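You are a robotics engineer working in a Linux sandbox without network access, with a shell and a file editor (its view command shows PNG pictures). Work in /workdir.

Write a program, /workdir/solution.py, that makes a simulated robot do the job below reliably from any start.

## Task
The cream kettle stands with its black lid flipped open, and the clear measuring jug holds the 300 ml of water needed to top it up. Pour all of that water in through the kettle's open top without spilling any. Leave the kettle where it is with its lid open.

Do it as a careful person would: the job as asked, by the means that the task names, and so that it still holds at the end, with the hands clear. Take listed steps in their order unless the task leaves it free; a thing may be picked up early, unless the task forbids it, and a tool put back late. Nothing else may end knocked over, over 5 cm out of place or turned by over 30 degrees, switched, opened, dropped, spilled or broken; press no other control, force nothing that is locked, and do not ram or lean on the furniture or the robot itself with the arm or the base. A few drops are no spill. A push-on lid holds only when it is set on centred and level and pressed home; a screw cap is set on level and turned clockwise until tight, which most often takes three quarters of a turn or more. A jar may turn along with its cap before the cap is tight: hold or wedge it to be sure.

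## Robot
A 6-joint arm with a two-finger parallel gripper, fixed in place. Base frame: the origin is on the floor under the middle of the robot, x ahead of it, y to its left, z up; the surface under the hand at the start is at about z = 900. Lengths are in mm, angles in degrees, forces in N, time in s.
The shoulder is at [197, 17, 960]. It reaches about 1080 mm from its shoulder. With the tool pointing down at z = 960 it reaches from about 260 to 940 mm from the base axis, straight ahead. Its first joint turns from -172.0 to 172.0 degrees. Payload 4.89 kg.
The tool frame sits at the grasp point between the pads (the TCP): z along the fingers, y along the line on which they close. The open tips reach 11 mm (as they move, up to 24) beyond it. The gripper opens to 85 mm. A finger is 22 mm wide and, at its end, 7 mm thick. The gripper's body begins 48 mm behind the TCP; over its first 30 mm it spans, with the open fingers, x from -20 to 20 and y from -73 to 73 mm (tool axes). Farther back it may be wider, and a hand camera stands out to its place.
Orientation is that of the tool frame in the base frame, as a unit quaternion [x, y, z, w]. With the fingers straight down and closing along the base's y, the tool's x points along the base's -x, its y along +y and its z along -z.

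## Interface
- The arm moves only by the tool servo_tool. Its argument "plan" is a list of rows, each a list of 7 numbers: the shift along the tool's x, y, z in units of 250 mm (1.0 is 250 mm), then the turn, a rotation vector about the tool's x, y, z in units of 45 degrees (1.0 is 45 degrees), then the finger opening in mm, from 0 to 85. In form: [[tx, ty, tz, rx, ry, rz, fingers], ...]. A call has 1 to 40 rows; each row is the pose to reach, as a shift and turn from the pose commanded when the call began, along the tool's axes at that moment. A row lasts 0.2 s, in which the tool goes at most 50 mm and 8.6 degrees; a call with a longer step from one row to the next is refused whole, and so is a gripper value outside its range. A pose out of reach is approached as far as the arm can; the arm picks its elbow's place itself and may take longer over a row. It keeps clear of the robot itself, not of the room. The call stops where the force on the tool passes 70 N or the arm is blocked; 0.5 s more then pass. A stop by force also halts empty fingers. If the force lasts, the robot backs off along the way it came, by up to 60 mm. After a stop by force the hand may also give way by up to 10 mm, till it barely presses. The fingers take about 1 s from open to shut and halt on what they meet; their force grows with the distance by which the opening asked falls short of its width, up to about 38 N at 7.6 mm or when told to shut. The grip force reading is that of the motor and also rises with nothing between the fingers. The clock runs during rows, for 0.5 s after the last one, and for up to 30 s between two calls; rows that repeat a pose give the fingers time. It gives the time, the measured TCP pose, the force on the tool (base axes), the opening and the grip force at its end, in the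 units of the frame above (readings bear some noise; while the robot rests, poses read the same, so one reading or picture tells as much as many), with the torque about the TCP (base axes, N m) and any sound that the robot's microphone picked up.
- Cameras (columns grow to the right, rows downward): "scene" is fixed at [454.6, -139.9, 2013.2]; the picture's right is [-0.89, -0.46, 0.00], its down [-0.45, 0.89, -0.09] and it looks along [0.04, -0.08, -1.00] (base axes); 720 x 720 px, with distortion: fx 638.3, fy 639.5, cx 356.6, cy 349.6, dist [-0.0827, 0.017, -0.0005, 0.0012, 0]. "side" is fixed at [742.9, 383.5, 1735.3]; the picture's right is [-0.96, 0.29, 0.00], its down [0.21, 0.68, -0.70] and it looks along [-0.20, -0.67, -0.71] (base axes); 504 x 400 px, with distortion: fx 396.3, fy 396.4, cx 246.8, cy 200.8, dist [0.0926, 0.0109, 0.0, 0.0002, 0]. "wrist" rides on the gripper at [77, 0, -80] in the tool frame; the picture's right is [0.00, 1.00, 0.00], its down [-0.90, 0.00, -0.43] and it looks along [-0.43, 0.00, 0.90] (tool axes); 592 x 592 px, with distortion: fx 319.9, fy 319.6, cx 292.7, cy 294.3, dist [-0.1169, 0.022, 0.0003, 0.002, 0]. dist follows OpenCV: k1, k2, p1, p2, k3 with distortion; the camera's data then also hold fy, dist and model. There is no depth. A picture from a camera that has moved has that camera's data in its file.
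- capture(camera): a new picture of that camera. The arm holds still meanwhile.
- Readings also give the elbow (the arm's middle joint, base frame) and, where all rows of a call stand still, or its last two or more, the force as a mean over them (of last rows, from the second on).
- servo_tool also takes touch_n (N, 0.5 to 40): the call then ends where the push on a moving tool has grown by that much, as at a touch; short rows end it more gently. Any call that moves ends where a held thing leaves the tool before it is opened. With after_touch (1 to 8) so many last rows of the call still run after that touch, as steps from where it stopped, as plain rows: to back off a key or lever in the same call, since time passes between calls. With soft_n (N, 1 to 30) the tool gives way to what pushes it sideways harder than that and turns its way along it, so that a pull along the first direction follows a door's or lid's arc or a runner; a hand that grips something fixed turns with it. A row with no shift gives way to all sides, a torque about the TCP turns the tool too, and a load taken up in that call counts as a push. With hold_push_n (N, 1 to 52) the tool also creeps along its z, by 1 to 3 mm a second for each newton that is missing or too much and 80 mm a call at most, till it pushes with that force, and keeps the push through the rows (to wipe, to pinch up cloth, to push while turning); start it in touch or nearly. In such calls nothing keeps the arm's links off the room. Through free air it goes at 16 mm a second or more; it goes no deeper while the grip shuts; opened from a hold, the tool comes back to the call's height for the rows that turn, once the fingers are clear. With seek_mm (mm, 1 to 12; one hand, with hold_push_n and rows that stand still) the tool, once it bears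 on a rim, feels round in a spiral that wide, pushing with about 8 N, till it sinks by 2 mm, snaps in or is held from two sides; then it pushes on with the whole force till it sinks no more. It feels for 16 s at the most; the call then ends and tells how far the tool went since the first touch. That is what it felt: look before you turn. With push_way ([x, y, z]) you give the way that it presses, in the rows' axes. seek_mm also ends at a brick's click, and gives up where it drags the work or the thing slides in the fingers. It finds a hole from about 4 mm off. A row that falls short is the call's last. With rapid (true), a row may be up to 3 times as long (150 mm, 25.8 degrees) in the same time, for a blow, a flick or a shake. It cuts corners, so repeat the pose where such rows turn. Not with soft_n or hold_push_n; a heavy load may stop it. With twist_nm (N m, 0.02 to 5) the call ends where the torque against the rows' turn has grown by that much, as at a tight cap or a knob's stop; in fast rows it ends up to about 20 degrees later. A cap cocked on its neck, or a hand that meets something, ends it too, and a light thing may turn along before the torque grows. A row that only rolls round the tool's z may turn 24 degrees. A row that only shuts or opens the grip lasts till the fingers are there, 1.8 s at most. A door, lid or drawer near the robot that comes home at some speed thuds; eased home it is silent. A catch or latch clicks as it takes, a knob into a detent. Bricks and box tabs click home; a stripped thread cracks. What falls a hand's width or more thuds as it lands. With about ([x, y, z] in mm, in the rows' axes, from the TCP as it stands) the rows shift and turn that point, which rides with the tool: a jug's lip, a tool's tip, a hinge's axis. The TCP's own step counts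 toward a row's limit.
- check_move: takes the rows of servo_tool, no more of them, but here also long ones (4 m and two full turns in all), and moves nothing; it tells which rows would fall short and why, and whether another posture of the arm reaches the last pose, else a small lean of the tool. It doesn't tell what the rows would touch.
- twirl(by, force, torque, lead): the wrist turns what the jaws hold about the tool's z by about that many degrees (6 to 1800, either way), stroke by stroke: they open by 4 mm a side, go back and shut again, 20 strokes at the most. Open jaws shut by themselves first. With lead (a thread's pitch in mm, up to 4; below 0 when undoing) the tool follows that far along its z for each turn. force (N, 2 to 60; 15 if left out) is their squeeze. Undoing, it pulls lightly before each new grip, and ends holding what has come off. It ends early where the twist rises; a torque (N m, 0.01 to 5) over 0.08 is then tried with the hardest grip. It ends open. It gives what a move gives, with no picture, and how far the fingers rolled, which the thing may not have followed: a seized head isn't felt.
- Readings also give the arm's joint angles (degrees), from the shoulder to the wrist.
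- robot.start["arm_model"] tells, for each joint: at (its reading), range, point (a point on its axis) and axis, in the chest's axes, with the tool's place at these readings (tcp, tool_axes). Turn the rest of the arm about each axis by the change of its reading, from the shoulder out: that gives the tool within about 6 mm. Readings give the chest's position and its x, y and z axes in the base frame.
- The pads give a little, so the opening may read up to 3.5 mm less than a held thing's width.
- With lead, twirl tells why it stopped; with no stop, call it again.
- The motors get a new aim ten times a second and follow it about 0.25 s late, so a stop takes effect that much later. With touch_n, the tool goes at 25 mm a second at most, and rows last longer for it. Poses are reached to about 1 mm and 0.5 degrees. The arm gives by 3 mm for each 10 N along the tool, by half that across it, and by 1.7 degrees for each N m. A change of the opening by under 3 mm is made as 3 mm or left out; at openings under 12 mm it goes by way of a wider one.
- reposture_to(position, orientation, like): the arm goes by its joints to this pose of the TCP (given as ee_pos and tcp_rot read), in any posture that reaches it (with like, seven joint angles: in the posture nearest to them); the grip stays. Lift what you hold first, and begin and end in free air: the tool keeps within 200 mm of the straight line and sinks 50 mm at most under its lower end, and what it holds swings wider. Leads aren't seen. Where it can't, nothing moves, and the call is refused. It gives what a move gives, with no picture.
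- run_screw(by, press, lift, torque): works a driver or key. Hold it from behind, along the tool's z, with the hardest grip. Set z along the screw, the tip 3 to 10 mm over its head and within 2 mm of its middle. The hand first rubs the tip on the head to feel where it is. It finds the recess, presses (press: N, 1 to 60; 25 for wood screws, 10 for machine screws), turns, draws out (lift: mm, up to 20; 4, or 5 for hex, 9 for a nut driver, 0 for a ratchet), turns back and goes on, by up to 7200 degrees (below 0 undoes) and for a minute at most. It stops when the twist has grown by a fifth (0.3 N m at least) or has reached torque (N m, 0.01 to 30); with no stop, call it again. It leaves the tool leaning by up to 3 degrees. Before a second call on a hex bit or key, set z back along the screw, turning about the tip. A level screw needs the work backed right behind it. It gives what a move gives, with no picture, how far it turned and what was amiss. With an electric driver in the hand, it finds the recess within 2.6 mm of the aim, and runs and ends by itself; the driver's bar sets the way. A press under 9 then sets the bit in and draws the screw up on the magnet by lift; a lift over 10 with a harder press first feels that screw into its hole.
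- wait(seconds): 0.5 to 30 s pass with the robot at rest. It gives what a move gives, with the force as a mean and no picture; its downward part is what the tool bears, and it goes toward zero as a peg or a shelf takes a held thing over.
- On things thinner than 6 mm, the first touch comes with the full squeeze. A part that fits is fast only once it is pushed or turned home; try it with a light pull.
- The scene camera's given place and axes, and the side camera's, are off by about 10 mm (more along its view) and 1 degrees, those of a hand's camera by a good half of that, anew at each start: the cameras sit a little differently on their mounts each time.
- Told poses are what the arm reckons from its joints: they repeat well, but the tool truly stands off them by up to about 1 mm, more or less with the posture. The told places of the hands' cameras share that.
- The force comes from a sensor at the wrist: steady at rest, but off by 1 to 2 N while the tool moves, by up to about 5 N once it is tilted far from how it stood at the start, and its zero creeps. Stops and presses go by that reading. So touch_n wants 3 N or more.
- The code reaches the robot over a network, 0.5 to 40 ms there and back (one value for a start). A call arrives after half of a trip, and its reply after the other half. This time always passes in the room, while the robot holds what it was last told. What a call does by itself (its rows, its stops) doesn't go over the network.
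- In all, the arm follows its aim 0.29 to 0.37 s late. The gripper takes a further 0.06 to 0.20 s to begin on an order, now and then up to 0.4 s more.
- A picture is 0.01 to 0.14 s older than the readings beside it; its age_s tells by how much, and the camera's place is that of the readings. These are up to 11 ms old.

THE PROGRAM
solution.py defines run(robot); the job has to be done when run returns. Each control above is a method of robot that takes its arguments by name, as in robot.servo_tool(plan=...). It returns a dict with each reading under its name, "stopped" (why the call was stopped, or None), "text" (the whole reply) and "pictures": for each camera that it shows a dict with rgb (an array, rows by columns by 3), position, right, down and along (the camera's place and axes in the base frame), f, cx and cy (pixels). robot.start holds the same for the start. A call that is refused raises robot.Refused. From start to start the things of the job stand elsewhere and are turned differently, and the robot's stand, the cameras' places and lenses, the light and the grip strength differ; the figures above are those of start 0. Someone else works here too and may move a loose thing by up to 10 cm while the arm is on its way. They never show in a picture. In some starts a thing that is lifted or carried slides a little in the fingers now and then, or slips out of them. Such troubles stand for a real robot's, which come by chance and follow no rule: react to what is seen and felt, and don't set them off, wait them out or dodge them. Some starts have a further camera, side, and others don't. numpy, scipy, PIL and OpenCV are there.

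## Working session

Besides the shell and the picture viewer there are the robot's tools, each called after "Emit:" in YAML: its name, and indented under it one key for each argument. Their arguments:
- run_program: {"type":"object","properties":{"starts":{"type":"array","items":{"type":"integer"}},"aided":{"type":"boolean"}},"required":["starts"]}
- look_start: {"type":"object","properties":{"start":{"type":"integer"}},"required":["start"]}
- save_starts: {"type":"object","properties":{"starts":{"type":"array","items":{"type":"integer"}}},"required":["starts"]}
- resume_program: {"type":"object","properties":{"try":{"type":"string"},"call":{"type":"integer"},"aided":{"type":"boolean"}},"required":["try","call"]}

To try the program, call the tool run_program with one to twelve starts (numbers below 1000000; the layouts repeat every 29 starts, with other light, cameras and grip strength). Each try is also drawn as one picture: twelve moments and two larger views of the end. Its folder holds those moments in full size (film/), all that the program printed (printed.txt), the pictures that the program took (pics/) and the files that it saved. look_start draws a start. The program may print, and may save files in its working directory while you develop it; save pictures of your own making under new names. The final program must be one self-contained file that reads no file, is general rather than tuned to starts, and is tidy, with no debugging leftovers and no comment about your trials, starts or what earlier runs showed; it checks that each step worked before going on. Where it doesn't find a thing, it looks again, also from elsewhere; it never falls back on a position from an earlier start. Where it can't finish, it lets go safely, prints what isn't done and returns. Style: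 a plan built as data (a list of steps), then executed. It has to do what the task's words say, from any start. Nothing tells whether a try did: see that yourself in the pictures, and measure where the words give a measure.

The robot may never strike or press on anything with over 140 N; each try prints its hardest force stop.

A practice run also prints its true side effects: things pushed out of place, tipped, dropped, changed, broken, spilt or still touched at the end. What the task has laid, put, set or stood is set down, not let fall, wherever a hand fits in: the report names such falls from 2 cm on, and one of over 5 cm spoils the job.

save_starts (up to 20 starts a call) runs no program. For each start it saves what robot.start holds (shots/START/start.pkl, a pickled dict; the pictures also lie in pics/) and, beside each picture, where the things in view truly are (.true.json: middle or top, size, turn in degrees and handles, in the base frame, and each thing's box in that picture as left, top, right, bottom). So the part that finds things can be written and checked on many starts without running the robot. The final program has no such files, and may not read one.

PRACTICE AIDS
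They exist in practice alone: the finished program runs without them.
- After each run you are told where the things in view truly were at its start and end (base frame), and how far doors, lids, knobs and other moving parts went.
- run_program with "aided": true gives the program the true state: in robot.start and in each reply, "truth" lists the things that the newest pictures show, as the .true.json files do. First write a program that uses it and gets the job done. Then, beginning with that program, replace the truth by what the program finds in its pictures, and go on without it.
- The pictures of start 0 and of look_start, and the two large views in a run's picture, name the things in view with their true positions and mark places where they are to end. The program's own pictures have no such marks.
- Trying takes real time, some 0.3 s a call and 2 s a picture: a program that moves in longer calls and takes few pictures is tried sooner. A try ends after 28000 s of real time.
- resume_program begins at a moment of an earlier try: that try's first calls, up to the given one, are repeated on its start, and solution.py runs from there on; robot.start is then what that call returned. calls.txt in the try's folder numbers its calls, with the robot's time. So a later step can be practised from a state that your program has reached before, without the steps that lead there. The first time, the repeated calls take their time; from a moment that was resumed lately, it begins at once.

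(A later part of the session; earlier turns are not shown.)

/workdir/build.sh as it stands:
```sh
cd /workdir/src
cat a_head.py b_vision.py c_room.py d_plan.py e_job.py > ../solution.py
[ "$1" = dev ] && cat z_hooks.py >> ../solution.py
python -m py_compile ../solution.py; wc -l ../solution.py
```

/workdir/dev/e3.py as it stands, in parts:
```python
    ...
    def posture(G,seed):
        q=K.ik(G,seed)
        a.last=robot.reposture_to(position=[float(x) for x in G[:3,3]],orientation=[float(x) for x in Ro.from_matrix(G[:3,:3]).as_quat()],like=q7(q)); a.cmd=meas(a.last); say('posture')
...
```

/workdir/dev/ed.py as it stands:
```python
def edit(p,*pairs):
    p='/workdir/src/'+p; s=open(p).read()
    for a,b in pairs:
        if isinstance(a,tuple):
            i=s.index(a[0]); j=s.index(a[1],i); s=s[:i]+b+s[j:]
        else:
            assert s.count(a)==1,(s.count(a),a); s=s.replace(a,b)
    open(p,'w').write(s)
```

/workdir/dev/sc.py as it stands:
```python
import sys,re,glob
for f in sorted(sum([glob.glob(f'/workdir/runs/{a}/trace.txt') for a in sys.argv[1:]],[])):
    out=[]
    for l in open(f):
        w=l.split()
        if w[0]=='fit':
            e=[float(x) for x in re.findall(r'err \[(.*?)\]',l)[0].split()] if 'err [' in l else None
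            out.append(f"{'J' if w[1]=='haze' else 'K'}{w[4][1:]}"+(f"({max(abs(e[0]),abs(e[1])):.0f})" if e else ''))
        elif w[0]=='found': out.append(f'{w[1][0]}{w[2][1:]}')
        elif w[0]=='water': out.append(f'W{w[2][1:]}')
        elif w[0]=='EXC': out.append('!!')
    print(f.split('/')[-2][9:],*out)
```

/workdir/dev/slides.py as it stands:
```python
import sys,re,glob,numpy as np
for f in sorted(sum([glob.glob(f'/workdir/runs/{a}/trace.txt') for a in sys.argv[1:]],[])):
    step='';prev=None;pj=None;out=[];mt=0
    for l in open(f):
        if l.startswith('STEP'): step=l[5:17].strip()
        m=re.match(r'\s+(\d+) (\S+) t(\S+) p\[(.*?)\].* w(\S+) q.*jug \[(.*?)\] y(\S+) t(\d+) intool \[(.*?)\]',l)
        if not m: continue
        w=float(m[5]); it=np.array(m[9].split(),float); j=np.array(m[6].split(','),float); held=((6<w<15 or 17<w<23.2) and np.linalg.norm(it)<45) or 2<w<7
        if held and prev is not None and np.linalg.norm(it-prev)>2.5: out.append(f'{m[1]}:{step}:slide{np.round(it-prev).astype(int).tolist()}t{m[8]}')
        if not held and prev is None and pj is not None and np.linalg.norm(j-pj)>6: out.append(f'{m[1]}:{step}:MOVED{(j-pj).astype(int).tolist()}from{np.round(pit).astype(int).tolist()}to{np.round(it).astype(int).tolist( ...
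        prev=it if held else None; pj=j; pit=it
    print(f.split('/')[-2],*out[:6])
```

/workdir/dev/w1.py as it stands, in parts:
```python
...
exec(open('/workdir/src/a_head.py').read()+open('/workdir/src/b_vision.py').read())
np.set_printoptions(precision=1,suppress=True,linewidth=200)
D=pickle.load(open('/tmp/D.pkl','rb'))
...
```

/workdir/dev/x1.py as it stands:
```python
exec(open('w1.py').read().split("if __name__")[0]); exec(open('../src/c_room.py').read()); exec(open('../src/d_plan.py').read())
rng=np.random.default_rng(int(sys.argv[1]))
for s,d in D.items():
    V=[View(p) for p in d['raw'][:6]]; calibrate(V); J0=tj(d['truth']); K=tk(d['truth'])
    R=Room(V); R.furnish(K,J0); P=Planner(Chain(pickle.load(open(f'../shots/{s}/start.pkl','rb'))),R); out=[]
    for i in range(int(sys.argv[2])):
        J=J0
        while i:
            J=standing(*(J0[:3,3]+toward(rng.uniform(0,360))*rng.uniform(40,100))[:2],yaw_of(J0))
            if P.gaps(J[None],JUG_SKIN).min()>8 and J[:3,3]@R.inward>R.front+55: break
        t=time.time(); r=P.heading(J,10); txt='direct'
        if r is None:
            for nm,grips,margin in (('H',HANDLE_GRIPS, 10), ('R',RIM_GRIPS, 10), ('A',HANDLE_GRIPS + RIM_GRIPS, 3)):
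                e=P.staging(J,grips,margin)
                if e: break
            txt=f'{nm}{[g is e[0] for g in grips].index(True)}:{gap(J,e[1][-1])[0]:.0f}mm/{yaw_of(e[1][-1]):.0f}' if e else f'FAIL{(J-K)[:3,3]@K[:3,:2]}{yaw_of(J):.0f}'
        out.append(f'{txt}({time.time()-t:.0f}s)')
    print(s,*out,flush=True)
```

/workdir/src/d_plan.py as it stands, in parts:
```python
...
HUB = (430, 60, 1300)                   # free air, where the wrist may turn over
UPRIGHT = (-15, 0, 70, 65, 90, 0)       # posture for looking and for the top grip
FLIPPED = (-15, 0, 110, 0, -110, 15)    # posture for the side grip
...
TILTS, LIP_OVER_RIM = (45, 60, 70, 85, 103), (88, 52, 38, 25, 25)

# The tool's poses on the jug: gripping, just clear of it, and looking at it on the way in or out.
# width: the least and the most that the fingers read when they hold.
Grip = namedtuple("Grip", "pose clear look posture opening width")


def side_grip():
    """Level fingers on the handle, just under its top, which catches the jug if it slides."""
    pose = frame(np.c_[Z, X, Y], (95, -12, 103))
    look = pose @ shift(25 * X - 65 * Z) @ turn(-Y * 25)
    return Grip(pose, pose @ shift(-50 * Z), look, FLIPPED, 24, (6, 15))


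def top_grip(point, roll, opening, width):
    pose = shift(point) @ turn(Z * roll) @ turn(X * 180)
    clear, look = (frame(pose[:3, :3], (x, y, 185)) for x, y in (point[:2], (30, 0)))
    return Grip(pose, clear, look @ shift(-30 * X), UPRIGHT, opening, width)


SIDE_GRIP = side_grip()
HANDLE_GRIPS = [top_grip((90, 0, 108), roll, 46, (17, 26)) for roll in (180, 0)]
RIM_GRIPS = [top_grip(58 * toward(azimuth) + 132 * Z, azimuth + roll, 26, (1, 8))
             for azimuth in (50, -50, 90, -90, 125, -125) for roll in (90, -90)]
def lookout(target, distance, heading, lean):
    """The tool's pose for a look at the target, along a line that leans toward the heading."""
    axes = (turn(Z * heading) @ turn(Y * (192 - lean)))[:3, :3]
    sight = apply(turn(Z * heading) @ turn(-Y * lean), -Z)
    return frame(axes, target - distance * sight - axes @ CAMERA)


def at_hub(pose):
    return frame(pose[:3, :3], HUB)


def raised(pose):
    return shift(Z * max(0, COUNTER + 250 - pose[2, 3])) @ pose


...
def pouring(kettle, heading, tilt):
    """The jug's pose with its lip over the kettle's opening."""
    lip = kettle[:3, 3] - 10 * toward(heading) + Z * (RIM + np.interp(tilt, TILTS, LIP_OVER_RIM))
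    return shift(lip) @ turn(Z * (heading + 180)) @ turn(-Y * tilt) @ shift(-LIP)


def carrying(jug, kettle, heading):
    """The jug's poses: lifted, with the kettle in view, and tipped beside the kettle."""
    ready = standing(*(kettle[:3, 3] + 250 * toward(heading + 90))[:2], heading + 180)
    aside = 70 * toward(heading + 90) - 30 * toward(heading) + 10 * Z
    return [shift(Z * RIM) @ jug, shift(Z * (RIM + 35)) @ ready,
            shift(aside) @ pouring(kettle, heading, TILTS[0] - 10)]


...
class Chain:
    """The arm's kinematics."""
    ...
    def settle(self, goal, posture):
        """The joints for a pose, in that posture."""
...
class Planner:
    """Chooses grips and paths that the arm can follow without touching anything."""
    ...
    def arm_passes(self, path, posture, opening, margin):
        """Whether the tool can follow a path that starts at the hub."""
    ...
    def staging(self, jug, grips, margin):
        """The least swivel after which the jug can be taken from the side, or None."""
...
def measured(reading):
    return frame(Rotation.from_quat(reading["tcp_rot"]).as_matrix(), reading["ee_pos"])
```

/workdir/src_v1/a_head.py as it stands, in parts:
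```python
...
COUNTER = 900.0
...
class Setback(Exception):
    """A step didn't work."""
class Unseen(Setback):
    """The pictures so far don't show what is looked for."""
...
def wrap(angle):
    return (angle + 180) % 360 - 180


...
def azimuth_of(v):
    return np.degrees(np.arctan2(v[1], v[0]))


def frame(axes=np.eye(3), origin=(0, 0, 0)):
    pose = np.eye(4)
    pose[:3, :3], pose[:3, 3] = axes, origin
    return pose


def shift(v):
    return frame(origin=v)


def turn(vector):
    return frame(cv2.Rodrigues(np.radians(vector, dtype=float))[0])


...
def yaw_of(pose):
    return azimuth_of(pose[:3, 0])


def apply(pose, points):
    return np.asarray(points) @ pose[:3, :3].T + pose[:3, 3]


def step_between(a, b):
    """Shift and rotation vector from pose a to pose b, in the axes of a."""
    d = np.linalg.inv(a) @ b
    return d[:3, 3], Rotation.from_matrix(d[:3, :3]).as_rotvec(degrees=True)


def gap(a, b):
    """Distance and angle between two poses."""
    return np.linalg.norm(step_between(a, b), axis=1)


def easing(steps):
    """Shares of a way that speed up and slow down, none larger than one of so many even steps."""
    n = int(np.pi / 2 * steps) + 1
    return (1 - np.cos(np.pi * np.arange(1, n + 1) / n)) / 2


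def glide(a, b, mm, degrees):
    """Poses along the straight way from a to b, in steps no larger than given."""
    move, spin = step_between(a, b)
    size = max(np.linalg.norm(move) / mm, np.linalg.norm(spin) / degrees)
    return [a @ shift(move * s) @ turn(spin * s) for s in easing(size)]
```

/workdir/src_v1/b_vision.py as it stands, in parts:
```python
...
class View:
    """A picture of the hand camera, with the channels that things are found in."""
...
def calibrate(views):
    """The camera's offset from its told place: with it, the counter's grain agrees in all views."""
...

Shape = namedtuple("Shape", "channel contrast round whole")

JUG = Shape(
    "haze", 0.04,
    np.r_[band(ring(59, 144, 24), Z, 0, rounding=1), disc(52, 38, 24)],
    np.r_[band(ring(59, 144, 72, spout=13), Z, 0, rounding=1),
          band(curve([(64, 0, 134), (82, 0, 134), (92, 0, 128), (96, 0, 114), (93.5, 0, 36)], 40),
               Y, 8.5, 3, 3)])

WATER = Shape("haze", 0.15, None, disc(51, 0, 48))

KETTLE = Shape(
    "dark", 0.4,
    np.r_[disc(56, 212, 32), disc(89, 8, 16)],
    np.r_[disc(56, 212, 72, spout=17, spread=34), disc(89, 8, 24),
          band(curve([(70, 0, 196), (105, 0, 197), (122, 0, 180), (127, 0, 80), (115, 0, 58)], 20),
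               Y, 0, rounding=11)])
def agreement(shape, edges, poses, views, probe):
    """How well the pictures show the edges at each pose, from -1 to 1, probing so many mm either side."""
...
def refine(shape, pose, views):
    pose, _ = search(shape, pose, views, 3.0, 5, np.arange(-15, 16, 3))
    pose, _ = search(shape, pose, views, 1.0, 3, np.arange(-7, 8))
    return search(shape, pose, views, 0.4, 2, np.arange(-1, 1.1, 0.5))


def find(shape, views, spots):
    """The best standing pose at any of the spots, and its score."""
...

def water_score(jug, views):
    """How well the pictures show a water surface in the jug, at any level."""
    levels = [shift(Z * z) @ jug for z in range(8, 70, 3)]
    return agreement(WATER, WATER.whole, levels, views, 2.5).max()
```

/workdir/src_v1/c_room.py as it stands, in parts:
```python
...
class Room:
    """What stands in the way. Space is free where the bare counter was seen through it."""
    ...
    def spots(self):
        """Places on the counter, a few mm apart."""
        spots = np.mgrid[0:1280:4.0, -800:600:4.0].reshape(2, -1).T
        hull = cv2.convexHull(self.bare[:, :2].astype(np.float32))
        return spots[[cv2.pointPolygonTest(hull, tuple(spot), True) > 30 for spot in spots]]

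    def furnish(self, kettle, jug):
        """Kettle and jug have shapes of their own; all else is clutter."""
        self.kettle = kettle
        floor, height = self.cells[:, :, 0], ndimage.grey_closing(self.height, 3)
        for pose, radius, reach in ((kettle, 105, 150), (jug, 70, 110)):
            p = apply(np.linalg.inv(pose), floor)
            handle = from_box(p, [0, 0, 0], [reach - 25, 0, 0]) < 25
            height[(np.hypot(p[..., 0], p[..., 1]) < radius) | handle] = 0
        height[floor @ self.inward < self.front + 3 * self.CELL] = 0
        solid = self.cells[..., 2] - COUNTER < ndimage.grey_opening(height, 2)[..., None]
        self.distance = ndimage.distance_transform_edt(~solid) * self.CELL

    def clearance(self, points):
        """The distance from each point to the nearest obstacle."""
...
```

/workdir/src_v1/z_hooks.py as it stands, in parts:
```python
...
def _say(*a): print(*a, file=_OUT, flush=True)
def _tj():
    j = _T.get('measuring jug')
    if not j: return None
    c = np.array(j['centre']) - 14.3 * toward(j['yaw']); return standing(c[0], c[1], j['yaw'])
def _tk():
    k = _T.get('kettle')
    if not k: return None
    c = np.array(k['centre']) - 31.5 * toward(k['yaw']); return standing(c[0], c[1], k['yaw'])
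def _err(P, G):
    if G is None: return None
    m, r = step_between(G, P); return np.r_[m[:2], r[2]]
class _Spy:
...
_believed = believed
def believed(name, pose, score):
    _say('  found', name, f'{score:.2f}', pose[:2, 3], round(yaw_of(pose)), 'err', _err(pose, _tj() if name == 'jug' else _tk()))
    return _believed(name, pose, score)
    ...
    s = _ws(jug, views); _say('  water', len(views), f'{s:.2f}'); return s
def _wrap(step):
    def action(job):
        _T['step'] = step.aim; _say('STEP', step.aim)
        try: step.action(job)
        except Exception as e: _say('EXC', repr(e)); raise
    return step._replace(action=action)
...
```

```bash
cd /workdir && cp -r src src_v2 && cat > src/e_job.py <<'E'
# ----------------------------------------------------------------- the arm

# Speeds, in mm and degrees per row.
FREE, CARRY, NEAR, GENTLE, POURING = (35, 4), (14, 2.5), (10, 3), (3, 0.7), (4, 0.8)


class Arm:
    """Moves the tool to poses in the base frame."""

    def __init__(self, robot):
        self.robot, self.chain = robot, Chain(robot.start)
        self.reading, self.aim, self.opening = robot.start, measured(robot.start), 85

    def follow(self, poses, **options):
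        """Go through the poses. A stop is a setback; where a touch was asked for, it gives False."""
        for i in range(0, len(poses), 40):
            part = poses[i:i + 40]
            steps = (step_between(self.aim, pose) for pose in part)
            rows = [np.r_[move / 250, spin / 45, self.opening].tolist() for move, spin in steps]
            self.reading = self.robot.servo_tool(plan=rows, **options)
            stopped, reached = self.reading["stopped"], measured(self.reading)
            short = not near(reached, part[-1], 8, 4)
            self.aim = reached if stopped or short else part[-1]
            if stopped and "touch_n" in options:
                return False
            if stopped or short:
                raise Setback(f"the arm stopped short ({stopped or 'out of reach'})")
        return True

    def move(self, pose, speed=FREE, **options):
        return self.follow(glide(self.aim, pose, *speed) + [pose], **options)

    def feel_to(self, pose):
        if not self.move(pose, NEAR, touch_n=5):
            raise Setback("the hand met something")

    def fingers(self, opening):
        """Open or shut the fingers, and give the width that they reach."""
        self.opening = opening
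        self.follow([self.aim] * 5)
        return self.reading["width"]

    def face(self, pose, posture):
        """At the hub, take up a pose's orientation in that posture."""
        self.move(at_hub(self.aim))
        joints = self.chain.settle(at_hub(pose), posture)
        like = np.zeros(len(self.chain.real))
        like[self.chain.real] = posture if joints is None else joints
        self.reading = self.robot.reposture_to(
            position=list(HUB), orientation=Rotation.from_matrix(pose[:3, :3]).as_quat().tolist(),
            like=like.tolist())
        self.aim = measured(self.reading)
        if not near(self.aim, at_hub(pose), 8, 4):
            raise Setback("the wrist didn't come round")

    def rest(self, seconds):
        self.reading = self.robot.wait(seconds=seconds)

    def load(self):
        """The downward force on the tool, at rest."""
        self.rest(1.0)
        return -self.reading["contact_force"][2]

    def picture(self):
        return self.robot.capture(camera="wrist")["pictures"]["wrist"]


# ----------------------------------------------------------------- the job

# Where to look from, until all is found: target on the counter, distance, heading, lean.
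LOOKOUTS = [((620, -80), 600, 25, 28), ((560, -140), 560, -15, 18), ((620, -80), 600, -45, 28),
            ((540, -200), 600, -75, 30), ((660, 80), 560, -10, 25), ((480, -300), 560, -45, 25)]


class Job:
    """What is known of the scene, and the actions that the plan is made of."""

    def __init__(self, robot):
        self.arm = Arm(robot)
        self.mount = self.planner = self.jug = self.kettle = self.heading = None
        self.doubted = []       # places where a thing seemed to be missing
        self.home = None        # where the jug stood when it was first gripped
        self.grip = None        # the grip whose fingers are at the jug
        self.way_back = []      # the tool's poses that have led the jug away from the counter
        self.tare = 0.0
        self.tipped = self.empty = False

    # Looking

    def look(self):
        return View(self.arm.picture(), self.mount)

    def survey(self):
        lookouts = [lookout(np.r_[target, COUNTER], *aspect) for target, *aspect in LOOKOUTS]
        self.arm.opening = 85
        self.arm.face(lookouts[0], UPRIGHT)
        views, trouble = [], None
        for pose in lookouts:
            self.arm.move(pose)
            views.append(View(self.arm.picture()))
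            if len(views) >= 3:
                try:
                    self.recognise(views)
                    return self.inspect(views)
                except Unseen as error:
                    trouble = error
        raise trouble

    def recognise(self, views):
        self.mount = calibrate(views)
        room = Room(views)
        self.kettle = believed(KETTLE, *find(KETTLE, views[-3:], room.spots()))
        self.jug = believed(JUG, *find(JUG, views[-3:], room.spots()))
        self.planner = Planner(self.arm.chain, room.furnished(self.kettle, self.jug))

    def inspect(self, views):
        """Look at the jug from two sides, near by."""
        centre, close = apply(self.jug, 80 * Z), []
        ahead = azimuth_of(self.planner.room.inward)
        for headings in ((-45, -25, 0), (70, 45, 25)):
            for heading in headings:
                pose = lookout(centre, 360, ahead + heading, 22)
                path = [at_hub(self.arm.aim), self.arm.aim, pose, at_hub(pose)]
                if self.planner.arm_passes(path, UPRIGHT, 85, 15):
                    self.arm.move(pose)
                    close.append(self.look())
                    break
        self.mount = calibrate(views + close)
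        self.jug = believed(JUG, *refine(JUG, self.jug, close or views))
        self.kettle = believed(KETTLE, *refine(KETTLE, self.kettle, views))
        self.planner = Planner(self.arm.chain, Room(views + close).furnished(self.kettle, self.jug))
        self.empty = self.tipped and not holds_water(self.jug, close or views)

    def confirm(self, shape, pose, mm, degrees):
        """The exact place of a thing expected at pose. A second survey outweighs this one picture."""
        seen, score = refine(shape, pose, [self.look()])
        if score > shape.least and near(seen, pose, mm, degrees):
            return seen
        if any(near(place, pose, 10, 10) for place in self.doubted):
            return pose
        self.doubted.append(pose)
        raise Setback(f"the {shape.name} isn't where it was")

    def confirm_kettle(self):
        self.confirm(KETTLE, self.kettle, 16, 15)

    def confirm_empty(self):
        self.empty = not holds_water(self.jug, [self.look()])
        if not self.empty:
            raise Setback("water is left in it")

    # Gripping

    def grasp(self, grip):
        look = self.jug @ grip.look
        self.rise()
        self.arm.move(at_hub(self.arm.aim))
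        self.arm.opening = grip.opening
        self.arm.face(look, grip.posture)
        self.arm.move(raised(look))
        self.arm.move(look, NEAR)
        self.jug = self.confirm(JUG, self.jug, 12, 10)
        self.arm.move(self.jug @ grip.clear, NEAR)
        self.tare = self.arm.load()
        self.grip = grip
        self.arm.feel_to(self.jug @ grip.pose @ shift(-grip.tuck * Z))
        if grip.tuck:
            self.arm.fingers(grip.width[1] + 2)
            self.arm.feel_to(self.jug @ grip.pose)
        self.arm.fingers(0)
        self.check_hold()
        if self.home is None:
            self.home = self.jug

    def check_hold(self):
        least, most = self.grip.width
        if not least < self.arm.reading["width"] < most:
            self.way_back = []
            raise Setback("the fingers don't hold the jug")

    def withdraw(self):
        """Open and back off; then the fingers have to shut on nothing."""
        self.arm.fingers(self.grip.opening)
        self.arm.move(self.arm.aim @ np.linalg.inv(self.grip.pose) @ self.grip.clear, NEAR)
        if self.arm.fingers(0) > 1.5:
            raise Setback("the jug came along with the hand")
        self.arm.opening, self.grip = self.grip.opening, None

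    def release(self):
        look = self.jug @ self.grip.look
        self.withdraw()
        self.arm.move(look, NEAR)
        self.jug = self.confirm(JUG, self.jug, 25, 20)

    def rise(self):
        self.arm.move(raised(self.arm.aim), CARRY)

    # Swivelling

    def slide(self, grip, moves):
        """Take the standing jug through the poses, from where it is seen to be."""
        self.grasp(grip)
        offset, skew = (self.jug - moves[0])[:3, 3], wrap(yaw_of(self.jug) - yaw_of(moves[0]))
        self.arm.follow([shift(offset * s) @ jug @ turn(Z * skew * s) @ grip.pose
                         for jug, s in zip(moves, np.linspace(1, 0, len(moves)))])
        self.check_hold()
        self.jug = moves[-1]
        self.release()

    def present_handle(self):
        if self.planner.heading(self.jug, 10) is not None:
            return
        for grips, margin in ((HANDLE_GRIPS, 10), (RIM_GRIPS, 10), (HANDLE_GRIPS + RIM_GRIPS, 3)):
            swivel = self.planner.staging(self.jug, grips, margin)
            if swivel:
                return self.slide(*swivel)
        raise Setback("there is no room to swivel the jug")

    def swivel_back(self):
        if near(self.jug, self.home, 25, 15):
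            return
        for grips in (HANDLE_GRIPS, RIM_GRIPS):
            swivel = self.planner.swivel(self.jug, self.home, grips, 2)
            if swivel:
                return self.slide(*swivel)
        raise Setback("there is no room to swivel the jug")

    # Pouring

    def take_jug(self):
        self.heading = self.planner.heading(self.jug, 3)
        if self.heading is None:
            raise Setback("there is no room to take the jug")
        self.grasp(SIDE_GRIP)

    def carry(self, jug, speed=CARRY):
        self.way_back.append(self.arm.aim)
        self.arm.move(jug @ SIDE_GRIP.pose, speed)
        self.check_hold()

    def carry_back(self, depth):
        while len(self.way_back) > depth:
            self.arm.move(self.way_back[-1], CARRY)
            self.way_back.pop()
            self.check_hold()

    def lift_jug(self):
        self.carry(shift(30 * Z) @ self.jug, GENTLE)
        if self.arm.load() - self.tare < 1.5:
            raise Setback("the jug didn't come up")

    def bring_to_kettle(self):
        lifted, ready, _ = carrying(self.jug, self.kettle, self.heading)
        self.carry(lifted)
        self.carry(ready)
        self.confirm_kettle()

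    def pour(self):
        depth, full = len(self.way_back), self.arm.load()
        first, *rest = (pouring(self.kettle, self.heading, tilt) for tilt in TILTS)
        self.carry(carrying(self.jug, self.kettle, self.heading)[-1])
        self.carry(first, NEAR)
        self.tipped = True
        for jug in rest:
            self.carry(jug, POURING)
        self.arm.rest(4)
        self.carry_back(depth)
        if full - self.arm.load() < 1:
            raise Setback("the jug is no lighter")
        self.confirm_kettle()

    def set_down(self):
        """Lower the jug till the counter bears it, and unhook the fingers: it may have slid in them."""
        self.carry_back(1)
        taken, hanging = self.way_back[0], self.arm.load()
        for _ in range(4):
            touched = not self.arm.move(shift(-8 * Z) @ taken, GENTLE, touch_n=4)
            if hanging - self.arm.load() > 1.5 or not touched:
                break
        self.way_back = []
        self.arm.fingers(SIDE_GRIP.opening)
        self.arm.move(shift(-5 * Z) @ taken, GENTLE)

    def put_down(self):
        self.set_down()
        self.release()

    def stand_clear(self):
        """From any state: set the jug down, let go of it and go back to the hub."""
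        if self.way_back:
            self.set_down()
        if self.grip:
            self.withdraw()
        self.rise()
        self.arm.move(at_hub(self.arm.aim))


# ---------------------------------------------------------------- the plan

# A step that needs water is left out once the jug has been seen to be empty.
Step = namedtuple("Step", "aim action needs_water")

PLAN = [
    Step("find the jug and the kettle", Job.survey, False),
    Step("swivel the jug's handle within reach", Job.present_handle, True),
    Step("take the jug by its handle", Job.take_jug, True),
    Step("lift the jug", Job.lift_jug, True),
    Step("bring the jug to the kettle", Job.bring_to_kettle, True),
    Step("pour the water into the kettle", Job.pour, True),
    Step("set the jug down", Job.put_down, True),
    Step("see that the jug is empty", Job.confirm_empty, True),
    Step("swivel the jug back", Job.swivel_back, False),
    Step("take the hand clear", Job.stand_clear, False),
]
ATTEMPTS = 8


def execute(steps, job, refusal):
    """Do the steps till one fails, and give those that are left."""
    for i, step in enumerate(steps):
        if step.needs_water and job.empty:
            continue
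        try:
            step.action(job)
        except (Setback, refusal) as trouble:
            print(f"Couldn't {step.aim}: {trouble}.")
            return steps[i:]
    return []


def run(robot):
    job = Job(robot)
    for _ in range(ATTEMPTS):
        left = execute(PLAN, job, robot.Refused)
        if not left:
            print("Done: the water is in the kettle.")
            return
        if all(execute(PLAN[-1:], job, robot.Refused) for _ in range(3)):
            break
        left = left[:-1]
    print("Not done: " + "; ".join(step.aim for step in left) + ".")
E
cd dev && python - <<'E'
from ed import edit
edit('a_head.py',
(('def gap(a, b)','def easing'),'''def near(a, b, mm, degrees):
    move, spin = step_between(a, b)
    return np.linalg.norm(move) < mm and np.linalg.norm(spin) < degrees


'''))
edit('b_vision.py',
('Shape = namedtuple("Shape", "channel contrast round whole")','''# A thing's edges: the round ones, which show whatever way it is turned, and the whole of them.
# They are steps of about that contrast in a channel; a fit that scores under least isn't believed.
Shape = namedtuple("Shape", "name channel contrast least round whole")'''),
('    "haze", 0.04,\n','    "jug", "haze", 0.04, 0.15,\n'),
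('Shape("haze", 0.15, None,','Shape("water", "haze", 0.15, 0.38, None,'),
('    "dark", 0.4,\n','    "kettle", "dark", 0.4, 0.2,\n'),
('''def water_score(jug, views):
    """How well the pictures show a water surface in the jug, at any level."""''','''def believed(shape, pose, score):
    if score < shape.least:
        raise Unseen(f"the {shape.name} wasn't found")
    return pose


def holds_water(jug, views):
    """Whether a water surface shows in the jug, at any level."""'''),
('levels, views, 2.5).max()','levels, views, 2.5).max() > WATER.least'),
)
edit('c_room.py',
('def furnish(self','def furnished(self'),
('''distance_transform_edt(~solid) * self.CELL
''','''distance_transform_edt(~solid) * self.CELL
        return self
'''))
edit('d_plan.py',
(('# The tool\'s poses on the jug: gripping','def top_grip'),'''# The tool's poses on the jug: gripping, just clear of it, and looking at it on the way in or out.
# width: the least and the most that the fingers read when they hold.
# tuck: the last stretch of the way in, where only half-shut knuckles clear the jug's wall.
Grip = namedtuple("Grip", "pose clear look posture opening width tuck")


def side_grip():
    """Level fingers on the handle, just under its top, which catches the jug if it slides."""
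    pose = frame(np.c_[Z, X, Y], (95, -6, 103))
    look = pose @ shift(25 * X - 71 * Z) @ turn(-Y * 25)
    return Grip(pose, pose @ shift(-76 * Z), look, FLIPPED, 24, (6, 15), 7)


'''),
('UPRIGHT, opening, width)','UPRIGHT, opening, width, 0)'))
edit('z_hooks.py',
(('def believed(name','def _wrap'),'''def believed(shape, pose, score):
    _say('  found', shape.name, f'{score:.2f}', pose[:2, 3], round(yaw_of(pose)), 'err', _err(pose, _tj() if shape is JUG else _tk()))
    return _believed(shape, pose, score)
_hw = holds_water
def holds_water(jug, views):
    s = agreement(WATER, WATER.whole, [shift(Z * z) @ jug for z in range(8, 70, 3)], views, 2.5).max(); _say('  water', len(views), f'{s:.2f}'); return _hw(jug, views)
'''))
E
cat >> w1.py <<'E'
E
sed -i 's/^np.set_printoptions(precision=1,suppress=True,linewidth=200)$/&\ndef gap(a,b): return np.linalg.norm(step_between(a,b),axis=1)/' w1.py; sed -i 's/R.furnish(/R.furnished(/' x1.py w6.py; cd ..; sh build.sh dev; python -m pyflakes solution.py 2>/dev/null | head; rm -rf __pycache__; grep -n 'gap(' src/*.py
```

```text
985 ../solution.py
```

```bash
cd /workdir/dev && python - <<'E'
from ed import edit
edit('e_job.py',('''        self.rise()
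        self.arm.move(at_hub(self.arm.aim))
        self.arm.opening = grip.opening
''','''        self.rise()
        self.arm.opening = grip.opening
'''))
E
cd ..; sh build.sh dev; rm -rf __pycache__
```

```text
984 ../solution.py
```

Emit:
run_program:
  starts: [121,116,124,125,126,127,128,129,130,131,132,138]
  aided: true

```text
start 121: the program ran to its end; ended at 291 s after 97 calls; force stops 0; side effects: none; picture: runs/016_start121/film.png
truly, at the start (base frame, mm): measuring jug middle [669.0, -49.0, 972.0], turned -65.0 degrees; kettle middle [823.0, -213.0, 1014.0], turned 45.0 degrees; mug middle [511.0, -143.0, 947.0], turned -115.0 degrees
truly, at the end (base frame, mm): measuring jug middle [670.0, -49.0, 972.0], turned -66.0 degrees; kettle middle [823.0, -213.0, 1014.0], turned 45.0 degrees; mug middle [511.0, -143.0, 947.0], turned -115.0 degrees
truly, parts that move: kettle lid turns from 0 (shut) to 82 (open) degrees: 82 at the start, 81.8 to 82 on the way, 81.8 at the end; toaster browning dial turns from 0 (shut) to 250 (open) degrees: 100 at the start, 100 to 100 on the way, 100 at the end; toaster lever slides from 0 (shut) to 76 (open) mm: -0 at the start, -0 to -0 on the way, -0 at the end; toaster cancel button slides from 0 (shut) to 2 (open) mm: -0 at the start, -0 to -0 on the way, -0 at the end; kettle switch turns from 0 (shut) to 14 (open) degrees: 0 at the start, 0 to 0 on the way, 0 at the end
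Done: the water is in the kettle.

start 116: the program ran to its end; ended at 313 s after 98 calls; force stops 0; side effects: none; picture: runs/016_start116/film.png
truly, at the start (base frame, mm): measuring jug middle [671.0, -26.0, 972.0], turned 52.0 degrees; kettle middle [794.0, -196.0, 1014.0], turned 45.0 degrees; mug middle [482.0, -127.0, 947.0], turned -115.0 degrees
truly, at the end (base frame, mm): measuring jug middle [664.0, -29.0, 972.0], turned 50.0 degrees; kettle middle [794.0, -196.0, 1014.0], turned 45.0 degrees; mug middle [482.0, -127.0, 947.0], turned -115.0 degrees
truly, parts that move: kettle lid turns from 0 (shut) to 82 (open) degrees: 82 at the start, 81.8 to 82 on the way, 81.8 at the end; toaster lever slides from 0 (shut) to 76 (open) mm: -0 at the start, -0 to -0 on the way, -0 at the end; toaster browning dial turns from 0 (shut) to 250 (open) degrees: 100 at the start, 100 to 100 on the way, 100 at the end; toaster cancel button slides from 0 (shut) to 2 (open) mm: -0 at the start, -0 to -0 on the way, -0 at the end; kettle switch turns from 0 (shut) to 14 (open) degrees: 0 at the start, 0 to 0 on the way, 0 at the end; microwave power dial turns from 0 (shut) to 180 (open) degrees: 180 at the start, 180 to 180 on the way, 180 at the end; microwave timer dial turns from 0 (shut) to 300 (open) degrees: 0 at the start, 0 to 0 on the way, 0 at the end
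Done: the water is in the kettle.

start 124: the program ran to its end; ended at 328 s after 117 calls; force stops 0; side effects: none; picture: runs/016_start124/film.png
truly, at the start (base frame, mm): measuring jug middle [513.0, 4.0, 972.0], turned -120.0 degrees; kettle middle [693.0, -227.0, 1014.0], turned 45.0 degrees
truly, at the end (base frame, mm): measuring jug middle [513.0, 4.0, 972.0], turned -121.0 degrees; kettle middle [693.0, -227.0, 1014.0], turned 45.0 degrees; kettle lid middle [708.0, -211.0, 1172.0], turned to 81.8 degrees (shut 0.0, open 82.0); mug middle [380.0, -158.0, 947.0], turned -115.0 degrees
truly, parts that move: kettle lid turns from 0 (shut) to 82 (open) degrees: 82 at the start, 81.8 to 82 on the way, 81.8 at the end; toaster browning dial turns from 0 (shut) to 250 (open) degrees: 100 at the start, 100 to 100 on the way, 100 at the end; toaster lever slides from 0 (shut) to 76 (open) mm: -0 at the start, -0 to -0 on the way, -0 at the end; toaster cancel button slides from 0 (shut) to 2 (open) mm: -0 at the start, -0 to -0 on the way, -0 at the end; kettle switch turns from 0 (shut) to 14 (open) degrees: 0 at the start, 0 to 0 on the way, 0 at the end
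Couldn't take the jug by its handle: the arm stopped short (out of reach).
Done: the water is in the kettle.

start 125: the program ran to its end; ended at 369 s after 118 calls; force stops 0; side effects: none; picture: runs/016_start125/film.png
truly, at the start (base frame, mm): measuring jug middle [570.0, -6.0, 972.0], turned 100.0 degrees; kettle middle [751.0, -212.0, 1014.0], turned 45.0 degrees
truly, at the end (base frame, mm): measuring jug middle [569.0, -9.0, 972.0], turned 99.0 degrees; kettle middle [751.0, -212.0, 1014.0], turned 45.0 degrees; mug middle [439.0, -142.0, 947.0], turned -115.0 degrees; kettle lid middle [766.0, -196.0, 1172.0], turned to 81.8 degrees (shut 0.0, open 82.0)
truly, parts that move: kettle lid turns from 0 (shut) to 82 (open) degrees: 82 at the start, 81.8 to 82 on the way, 81.8 at the end; toaster browning dial turns from 0 (shut) to 250 (open) degrees: 100 at the start, 100 to 100 on the way, 100 at the end; toaster lever slides from 0 (shut) to 76 (open) mm: -0 at the start, -0 to -0 on the way, -0 at the end; toaster cancel button slides from 0 (shut) to 2 (open) mm: -0 at the start, -0 to -0 on the way, -0 at the end; kettle switch turns from 0 (shut) to 14 (open) degrees: 0 at the start, 0 to 0 on the way, 0 at the end
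Couldn't take the jug by its handle: the jug isn't where it was.
Done: the water is in the kettle.

start 126: the program ran to its end; ended at 327 s after 102 calls; force stops 0; side effects: none; picture: runs/016_start126/film.png
truly, at the start (base frame, mm): measuring jug middle [657.0, -30.0, 972.0], turned 59.0 degrees; kettle middle [797.0, -187.0, 1014.0], turned 45.0 degrees; mug middle [485.0, -117.0, 947.0], turned -115.0 degrees
truly, at the end (base frame, mm): measuring jug middle [654.0, -32.0, 972.0], turned 57.0 degrees; kettle middle [796.0, -187.0, 1014.0], turned 45.0 degrees; mug middle [485.0, -117.0, 947.0], turned -115.0 degrees; mug middle [393.0, -209.0, 947.0], turned -140.0 degrees
truly, parts that move: kettle lid turns from 0 (shut) to 82 (open) degrees: 82 at the start, 81.8 to 82 on the way, 81.8 at the end; toaster lever slides from 0 (shut) to 76 (open) mm: -0 at the start, -0 to -0 on the way, -0 at the end; toaster browning dial turns from 0 (shut) to 250 (open) degrees: 100 at the start, 100 to 100 on the way, 100 at the end; toaster cancel button slides from 0 (shut) to 2 (open) mm: -0 at the start, -0 to -0 on the way, -0 at the end; kettle switch turns from 0 (shut) to 14 (open) degrees: 0 at the start, 0 to 0 on the way, 0 at the end; microwave timer dial turns from 0 (shut) to 300 (open) degrees: 0 at the start, 0 to 0 on the way, 0 at the end; microwave power dial turns from 0 (shut) to 180 (open) degrees: 180 at the start, 180 to 180 on the way, 180 at the end
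Done: the water is in the kettle.

start 127: the program ran to its end; ended at 278 s after 97 calls; force stops 0; side effects: none; picture: runs/016_start127/film.png
truly, at the start (base frame, mm): measuring jug middle [649.0, 25.0, 972.0], turned -51.0 degrees; kettle middle [801.0, -189.0, 1014.0], turned 45.0 degrees; mug middle [489.0, -120.0, 947.0], turned -115.0 degrees
truly, at the end (base frame, mm): measuring jug middle [648.0, 25.0, 972.0], turned -49.0 degrees; kettle middle [801.0, -189.0, 1014.0], turned 45.0 degrees; mug middle [489.0, -120.0, 947.0], turned -115.0 degrees; mug middle [397.0, -212.0, 947.0], turned -140.0 degrees
truly, parts that move: kettle lid turns from 0 (shut) to 82 (open) degrees: 82 at the start, 81.8 to 82 on the way, 81.8 at the end; toaster browning dial turns from 0 (shut) to 250 (open) degrees: 100 at the start, 100 to 100 on the way, 100 at the end; toaster lever slides from 0 (shut) to 76 (open) mm: -0 at the start, -0 to -0 on the way, -0 at the end; toaster cancel button slides from 0 (shut) to 2 (open) mm: -0 at the start, -0 to -0 on the way, -0 at the end; kettle switch turns from 0 (shut) to 14 (open) degrees: 0 at the start, 0 to 0 on the way, 0 at the end
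Done: the water is in the kettle.

start 128: the program ran to its end; ended at 302 s after 96 calls; force stops 0; side effects: none; picture: runs/016_start128/film.png
truly, at the start (base frame, mm): measuring jug middle [637.0, -20.0, 972.0], turned 134.0 degrees; kettle middle [793.0, -197.0, 1014.0], turned 45.0 degrees
truly, at the end (base frame, mm): measuring jug middle [637.0, -19.0, 972.0], turned 134.0 degrees; kettle middle [793.0, -197.0, 1014.0], turned 45.0 degrees; mug middle [481.0, -127.0, 947.0], turned -115.0 degrees
truly, parts that move: kettle lid turns from 0 (shut) to 82 (open) degrees: 82 at the start, 81.8 to 82 on the way, 81.8 at the end; toaster lever slides from 0 (shut) to 76 (open) mm: -0 at the start, -0 to -0 on the way, -0 at the end; toaster browning dial turns from 0 (shut) to 250 (open) degrees: 100 at the start, 100 to 100 on the way, 100 at the end; toaster cancel button slides from 0 (shut) to 2 (open) mm: -0 at the start, -0 to -0 on the way, -0 at the end; kettle switch turns from 0 (shut) to 14 (open) degrees: 0 at the start, 0 to 0 on the way, 0 at the end
Done: the water is in the kettle.

start 129: the program ran to its end; ended at 295 s after 101 calls; force stops 0; side effects: none; picture: runs/016_start129/film.png
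truly, at the start (base frame, mm): measuring jug middle [586.0, -87.0, 972.0], turned -46.0 degrees; kettle middle [722.0, -268.0, 1014.0], turned 45.0 degrees; mug middle [319.0, -290.0, 947.0], turned -140.0 degrees; mug middle [410.0, -198.0, 947.0], turned -115.0 degrees; mug middle [227.0, -382.0, 947.0], turned -165.0 degrees
truly, at the end (base frame, mm): measuring jug middle [587.0, -86.0, 972.0], turned -46.0 degrees; kettle middle [722.0, -268.0, 1014.0], turned 45.0 degrees; mug middle [410.0, -198.0, 947.0], turned -115.0 degrees
truly, parts that move: kettle lid turns from 0 (shut) to 82 (open) degrees: 82 at the start, 81.8 to 82 on the way, 81.8 at the end; toaster browning dial turns from 0 (shut) to 250 (open) degrees: 100 at the start, 100 to 100 on the way, 100 at the end; toaster lever slides from 0 (shut) to 76 (open) mm: -0 at the start, -0 to -0 on the way, -0 at the end; toaster cancel button slides from 0 (shut) to 2 (open) mm: -0 at the start, -0 to -0 on the way, -0 at the end; kettle switch turns from 0 (shut) to 14 (open) degrees: 0 at the start, 0 to 0 on the way, 0 at the end
Done: the water is in the kettle.

start 130: the program ran to its end; ended at 370 s after 121 calls; force stops 0; side effects: none; picture: runs/016_start130/film.png
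truly, at the start (base frame, mm): measuring jug middle [529.0, -4.0, 972.0], turned 142.0 degrees; kettle middle [754.0, -215.0, 1014.0], turned 45.0 degrees; mug middle [442.0, -145.0, 947.0], turned -115.0 degrees; mug middle [350.0, -237.0, 947.0], turned -140.0 degrees; kettle lid middle [769.0, -199.0, 1172.0], turned to 82.0 degrees (shut 0.0, open 82.0)
truly, at the end (base frame, mm): measuring jug middle [525.0, -3.0, 972.0], turned 140.0 degrees; kettle middle [754.0, -215.0, 1014.0], turned 45.0 degrees; mug middle [442.0, -145.0, 947.0], turned -115.0 degrees; kettle lid middle [769.0, -199.0, 1172.0], turned to 81.8 degrees (shut 0.0, open 82.0)
truly, parts that move: kettle lid turns from 0 (shut) to 82 (open) degrees: 82 at the start, 81.8 to 82 on the way, 81.8 at the end; toaster browning dial turns from 0 (shut) to 250 (open) degrees: 100 at the start, 100 to 100 on the way, 100 at the end; toaster lever slides from 0 (shut) to 76 (open) mm: -0 at the start, -0 to -0 on the way, -0 at the end; toaster cancel button slides from 0 (shut) to 2 (open) mm: -0 at the start, -0 to -0 on the way, -0 at the end; kettle switch turns from 0 (shut) to 14 (open) degrees: 0 at the start, 0 to 0 on the way, 0 at the end
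Couldn't take the jug by its handle: the arm stopped short (out of reach).
Done: the water is in the kettle.

start 131: the program ran to its end; ended at 317 s after 97 calls; force stops 0; side effects: none; picture: runs/016_start131/film.png
truly, at the start (base frame, mm): measuring jug middle [538.0, -263.0, 972.0], turned -112.0 degrees; kettle middle [777.0, -142.0, 1014.0], turned 45.0 degrees; lid middle [523.0, -481.0, 1053.0], turned -135.0 degrees; mug middle [281.0, -256.0, 947.0], turned -165.0 degrees; fire extinguisher middle [332.0, -743.0, 1109.0], turned -135.0 degrees
truly, at the end (base frame, mm): measuring jug middle [539.0, -262.0, 972.0], turned -111.0 degrees; kettle middle [777.0, -142.0, 1014.0], turned 45.0 degrees; mug middle [465.0, -73.0, 947.0], turned -115.0 degrees; mug middle [373.0, -165.0, 947.0], turned -140.0 degrees; kettle lid middle [792.0, -126.0, 1172.0], turned to 81.8 degrees (shut 0.0, open 82.0)
truly, parts that move: kettle lid turns from 0 (shut) to 82 (open) degrees: 82 at the start, 81.8 to 82 on the way, 81.8 at the end; kettle switch turns from 0 (shut) to 14 (open) degrees: 0 at the start, 0 to 0 on the way, 0 at the end; toaster lever slides from 0 (shut) to 76 (open) mm: -0 at the start, -0 to -0 on the way, -0 at the end; toaster browning dial turns from 0 (shut) to 250 (open) degrees: 100 at the start, 100 to 100 on the way, 100 at the end; toaster cancel button slides from 0 (shut) to 2 (open) mm: -0 at the start, -0 to -0 on the way, -0 at the end
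Done: the water is in the kettle.

start 132: the program ran to its end; ended at 301 s after 101 calls; force stops 0; side effects: none; picture: runs/016_start132/film.png
truly, at the start (base frame, mm): measuring jug middle [634.0, 53.0, 972.0], turned 39.0 degrees; kettle middle [779.0, -169.0, 1014.0], turned 45.0 degrees; mug middle [467.0, -99.0, 947.0], turned -115.0 degrees; mug middle [374.0, -190.0, 947.0], turned -140.0 degrees
truly, at the end (base frame, mm): measuring jug middle [630.0, 54.0, 972.0], turned 39.0 degrees; kettle middle [779.0, -169.0, 1014.0], turned 45.0 degrees; mug middle [467.0, -99.0, 947.0], turned -115.0 degrees; mug middle [374.0, -190.0, 947.0], turned -140.0 degrees; kettle lid middle [794.0, -153.0, 1172.0], turned to 81.8 degrees (shut 0.0, open 82.0)
truly, parts that move: kettle lid turns from 0 (shut) to 82 (open) degrees: 82 at the start, 81.8 to 82 on the way, 81.8 at the end; toaster browning dial turns from 0 (shut) to 250 (open) degrees: 100 at the start, 100 to 100 on the way, 100 at the end; toaster lever slides from 0 (shut) to 76 (open) mm: -0 at the start, -0 to -0 on the way, -0 at the end; toaster cancel button slides from 0 (shut) to 2 (open) mm: -0 at the start, -0 to -0 on the way, -0 at the end; microwave power dial turns from 0 (shut) to 180 (open) degrees: 180 at the start, 180 to 180 on the way, 180 at the end; kettle switch turns from 0 (shut) to 14 (open) degrees: 0 at the start, 0 to 0 on the way, 0 at the end; microwave timer dial turns from 0 (shut) to 300 (open) degrees: 0 at the start, 0 to 0 on the way, 0 at the end
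Done: the water is in the kettle.

start 138: the program ran to its end; ended at 323 s after 97 calls; force stops 0; side effects: none; picture: runs/016_start138/film.png
truly, at the start (base frame, mm): measuring jug middle [681.0, -208.0, 972.0], turned 135.0 degrees; kettle middle [846.0, -307.0, 1014.0], turned 45.0 degrees; mug middle [350.0, -420.0, 947.0], turned -165.0 degrees
truly, at the end (base frame, mm): measuring jug middle [681.0, -207.0, 972.0], turned 134.0 degrees; kettle middle [846.0, -307.0, 1014.0], turned 45.0 degrees
truly, parts that move: kettle lid turns from 0 (shut) to 82 (open) degrees: 82 at the start, 81.8 to 82 on the way, 81.8 at the end; toaster lever slides from 0 (shut) to 76 (open) mm: -0 at the start, -0 to -0 on the way, -0 at the end; toaster browning dial turns from 0 (shut) to 250 (open) degrees: 100 at the start, 100 to 100 on the way, 100 at the end; kettle switch turns from 0 (shut) to 14 (open) degrees: 0 at the start, 0 to 0 on the way, 0 at the end; toaster cancel button slides from 0 (shut) to 2 (open) mm: -0 at the start, -0 to -0 on the way, -0 at the end
Done: the water is in the kettle.
```

```bash
cd /workdir && ls && wc -l src/*.py && cat build.sh && python dev/sc.py '016*' && python dev/slides.py '016*'
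```

```text
build.sh
dev
pics
runs
shots
solution.py
src
src_v1
src_v2
start0
  100 src/a_head.py
  192 src/b_vision.py
   68 src/c_room.py
  226 src/d_plan.py
  340 src/e_job.py
   58 src/z_hooks.py
  984 total
cd /workdir/src
cat a_head.py b_vision.py c_room.py d_plan.py e_job.py > ../solution.py
[ "$1" = dev ] && cat z_hooks.py >> ../solution.py
python -m py_compile ../solution.py; wc -l ../solution.py
116 k.54 j.30 J.36(3) j.36 k.55 J.26(4) J.32(1) J.23(3) K.28(2) K.31(2) J.24(1) W.15 J.40(2) J.39(2)
121 k.54 j.23 J.30(2) j.30 k.55 J.37(0) J.45(0) J.25(1) K.30(2) K.25(1) J.25(2) W.17 J.46(1) J.37(0)
124 k.55 j.32 J.36(1) j.36 k.55 J.26(1) !! k.56 j.30 J.35(1) j.35 k.56 J.36(1) J.40(1) J.29(2) K.34(3) K.35(3) J.28(3) W.08 J.41(0) J.35(1)
125 k.56 j.25 J.28(1) j.28 k.56 J.31(2) J.26(2) J.26(3) !! k.56 j.27 J.34(1) j.34 k.56 J.28(1) K.29(1) K.32(2) J.29(1) W.15 J.28(2) J.30(1)
126 k.54 j.31 J.34(2) j.34 k.54 J.20(2) J.30(1) J.30(2) K.28(2) K.29(1) J.33(0) W.16 J.41(1) J.43(2)
127 k.54 j.30 J.31(2) j.31 k.55 J.50(1) J.41(1) J.29(2) K.32(2) K.32(2) J.29(4) W.13 J.39(1) J.51(1)
128 k.56 j.29 J.35(1) j.35 k.56 J.37(2) J.25(2) J.27(3) K.32(1) K.33(1) J.30(3) W.11 J.25(2) J.36(2)
129 k.56 j.30 J.30(2) j.30 k.56 J.44(2) J.39(1) J.30(0) K.30(1) K.34(2) J.30(2) W.14 J.38(1) J.44(2)
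130 k.55 j.30 J.34(1) j.34 k.55 J.38(1) J.37(2) J.28(3) !! k.55 j.29 J.36(3) j.36 k.55 J.31(2) K.35(1) K.36(2) J.32(2) W.15 J.25(2) J.31(1)
131 k.52 j.23 J.35(2) j.35 k.52 J.39(1) J.44(1) J.29(2) K.29(3) K.31(2) J.31(2) W.19 J.43(1) J.40(0)
132 k.55 j.25 J.35(1) j.35 k.56 J.37(3) J.39(0) J.26(0) K.34(2) K.34(2) J.30(0) W.08 J.37(0) J.37(2)
138 k.52 j.21 J.34(1) j.34 k.52 J.31(1) J.24(2) J.23(1) K.31(4) K.33(3) J.26(1) W.13 J.27(2) J.30(1)
016_start116 26:swivel the j:slide[-3, -1, 0]t0 43:take the jug:slide[0, -1, -6]t0 44:take the jug:slide[0, 2, 0]t0 52:pour the wat:slide[0, -1, 2]t48 62:pour the wat:slide[0, 0, 4]t38
016_start121 49:pour the wat:slide[-1, 0, -6]t38 51:pour the wat:slide[-1, 0, -2]t62 61:pour the wat:slide[0, 0, 4]t7 64:set the jug:slide[0, 0, 4]t7 65:set the jug:slide[1, 0, 3]t7
016_start124 78:pour the wat:slide[0, 0, -4]t72
016_start125 63:take the jug:slide[0, 0, -7]t0 64:take the jug:slide[-1, 3, 1]t0 73:pour the wat:slide[0, -1, 7]t62
016_start126
016_start127 41:take the jug:slide[0, 0, -7]t0
016_start128
016_start129 41:take the jug:slide[0, 0, -6]t0 45:bring the ju:slide[0, 0, -7]t3 46:bring the ju:slide[0, 0, -6]t3 61:pour the wat:slide[0, 1, 2]t6
016_start130
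016_start131 42:take the jug:slide[0, 0, -7]t0
016_start132 42:take the jug:slide[0, 0, -6]t0 44:lift the jug:slide[0, 5, 1]t11 45:lift the jug:slide[0, -3, 0]t2
016_start138 42:take the jug:slide[0, 0, -7]t0
```

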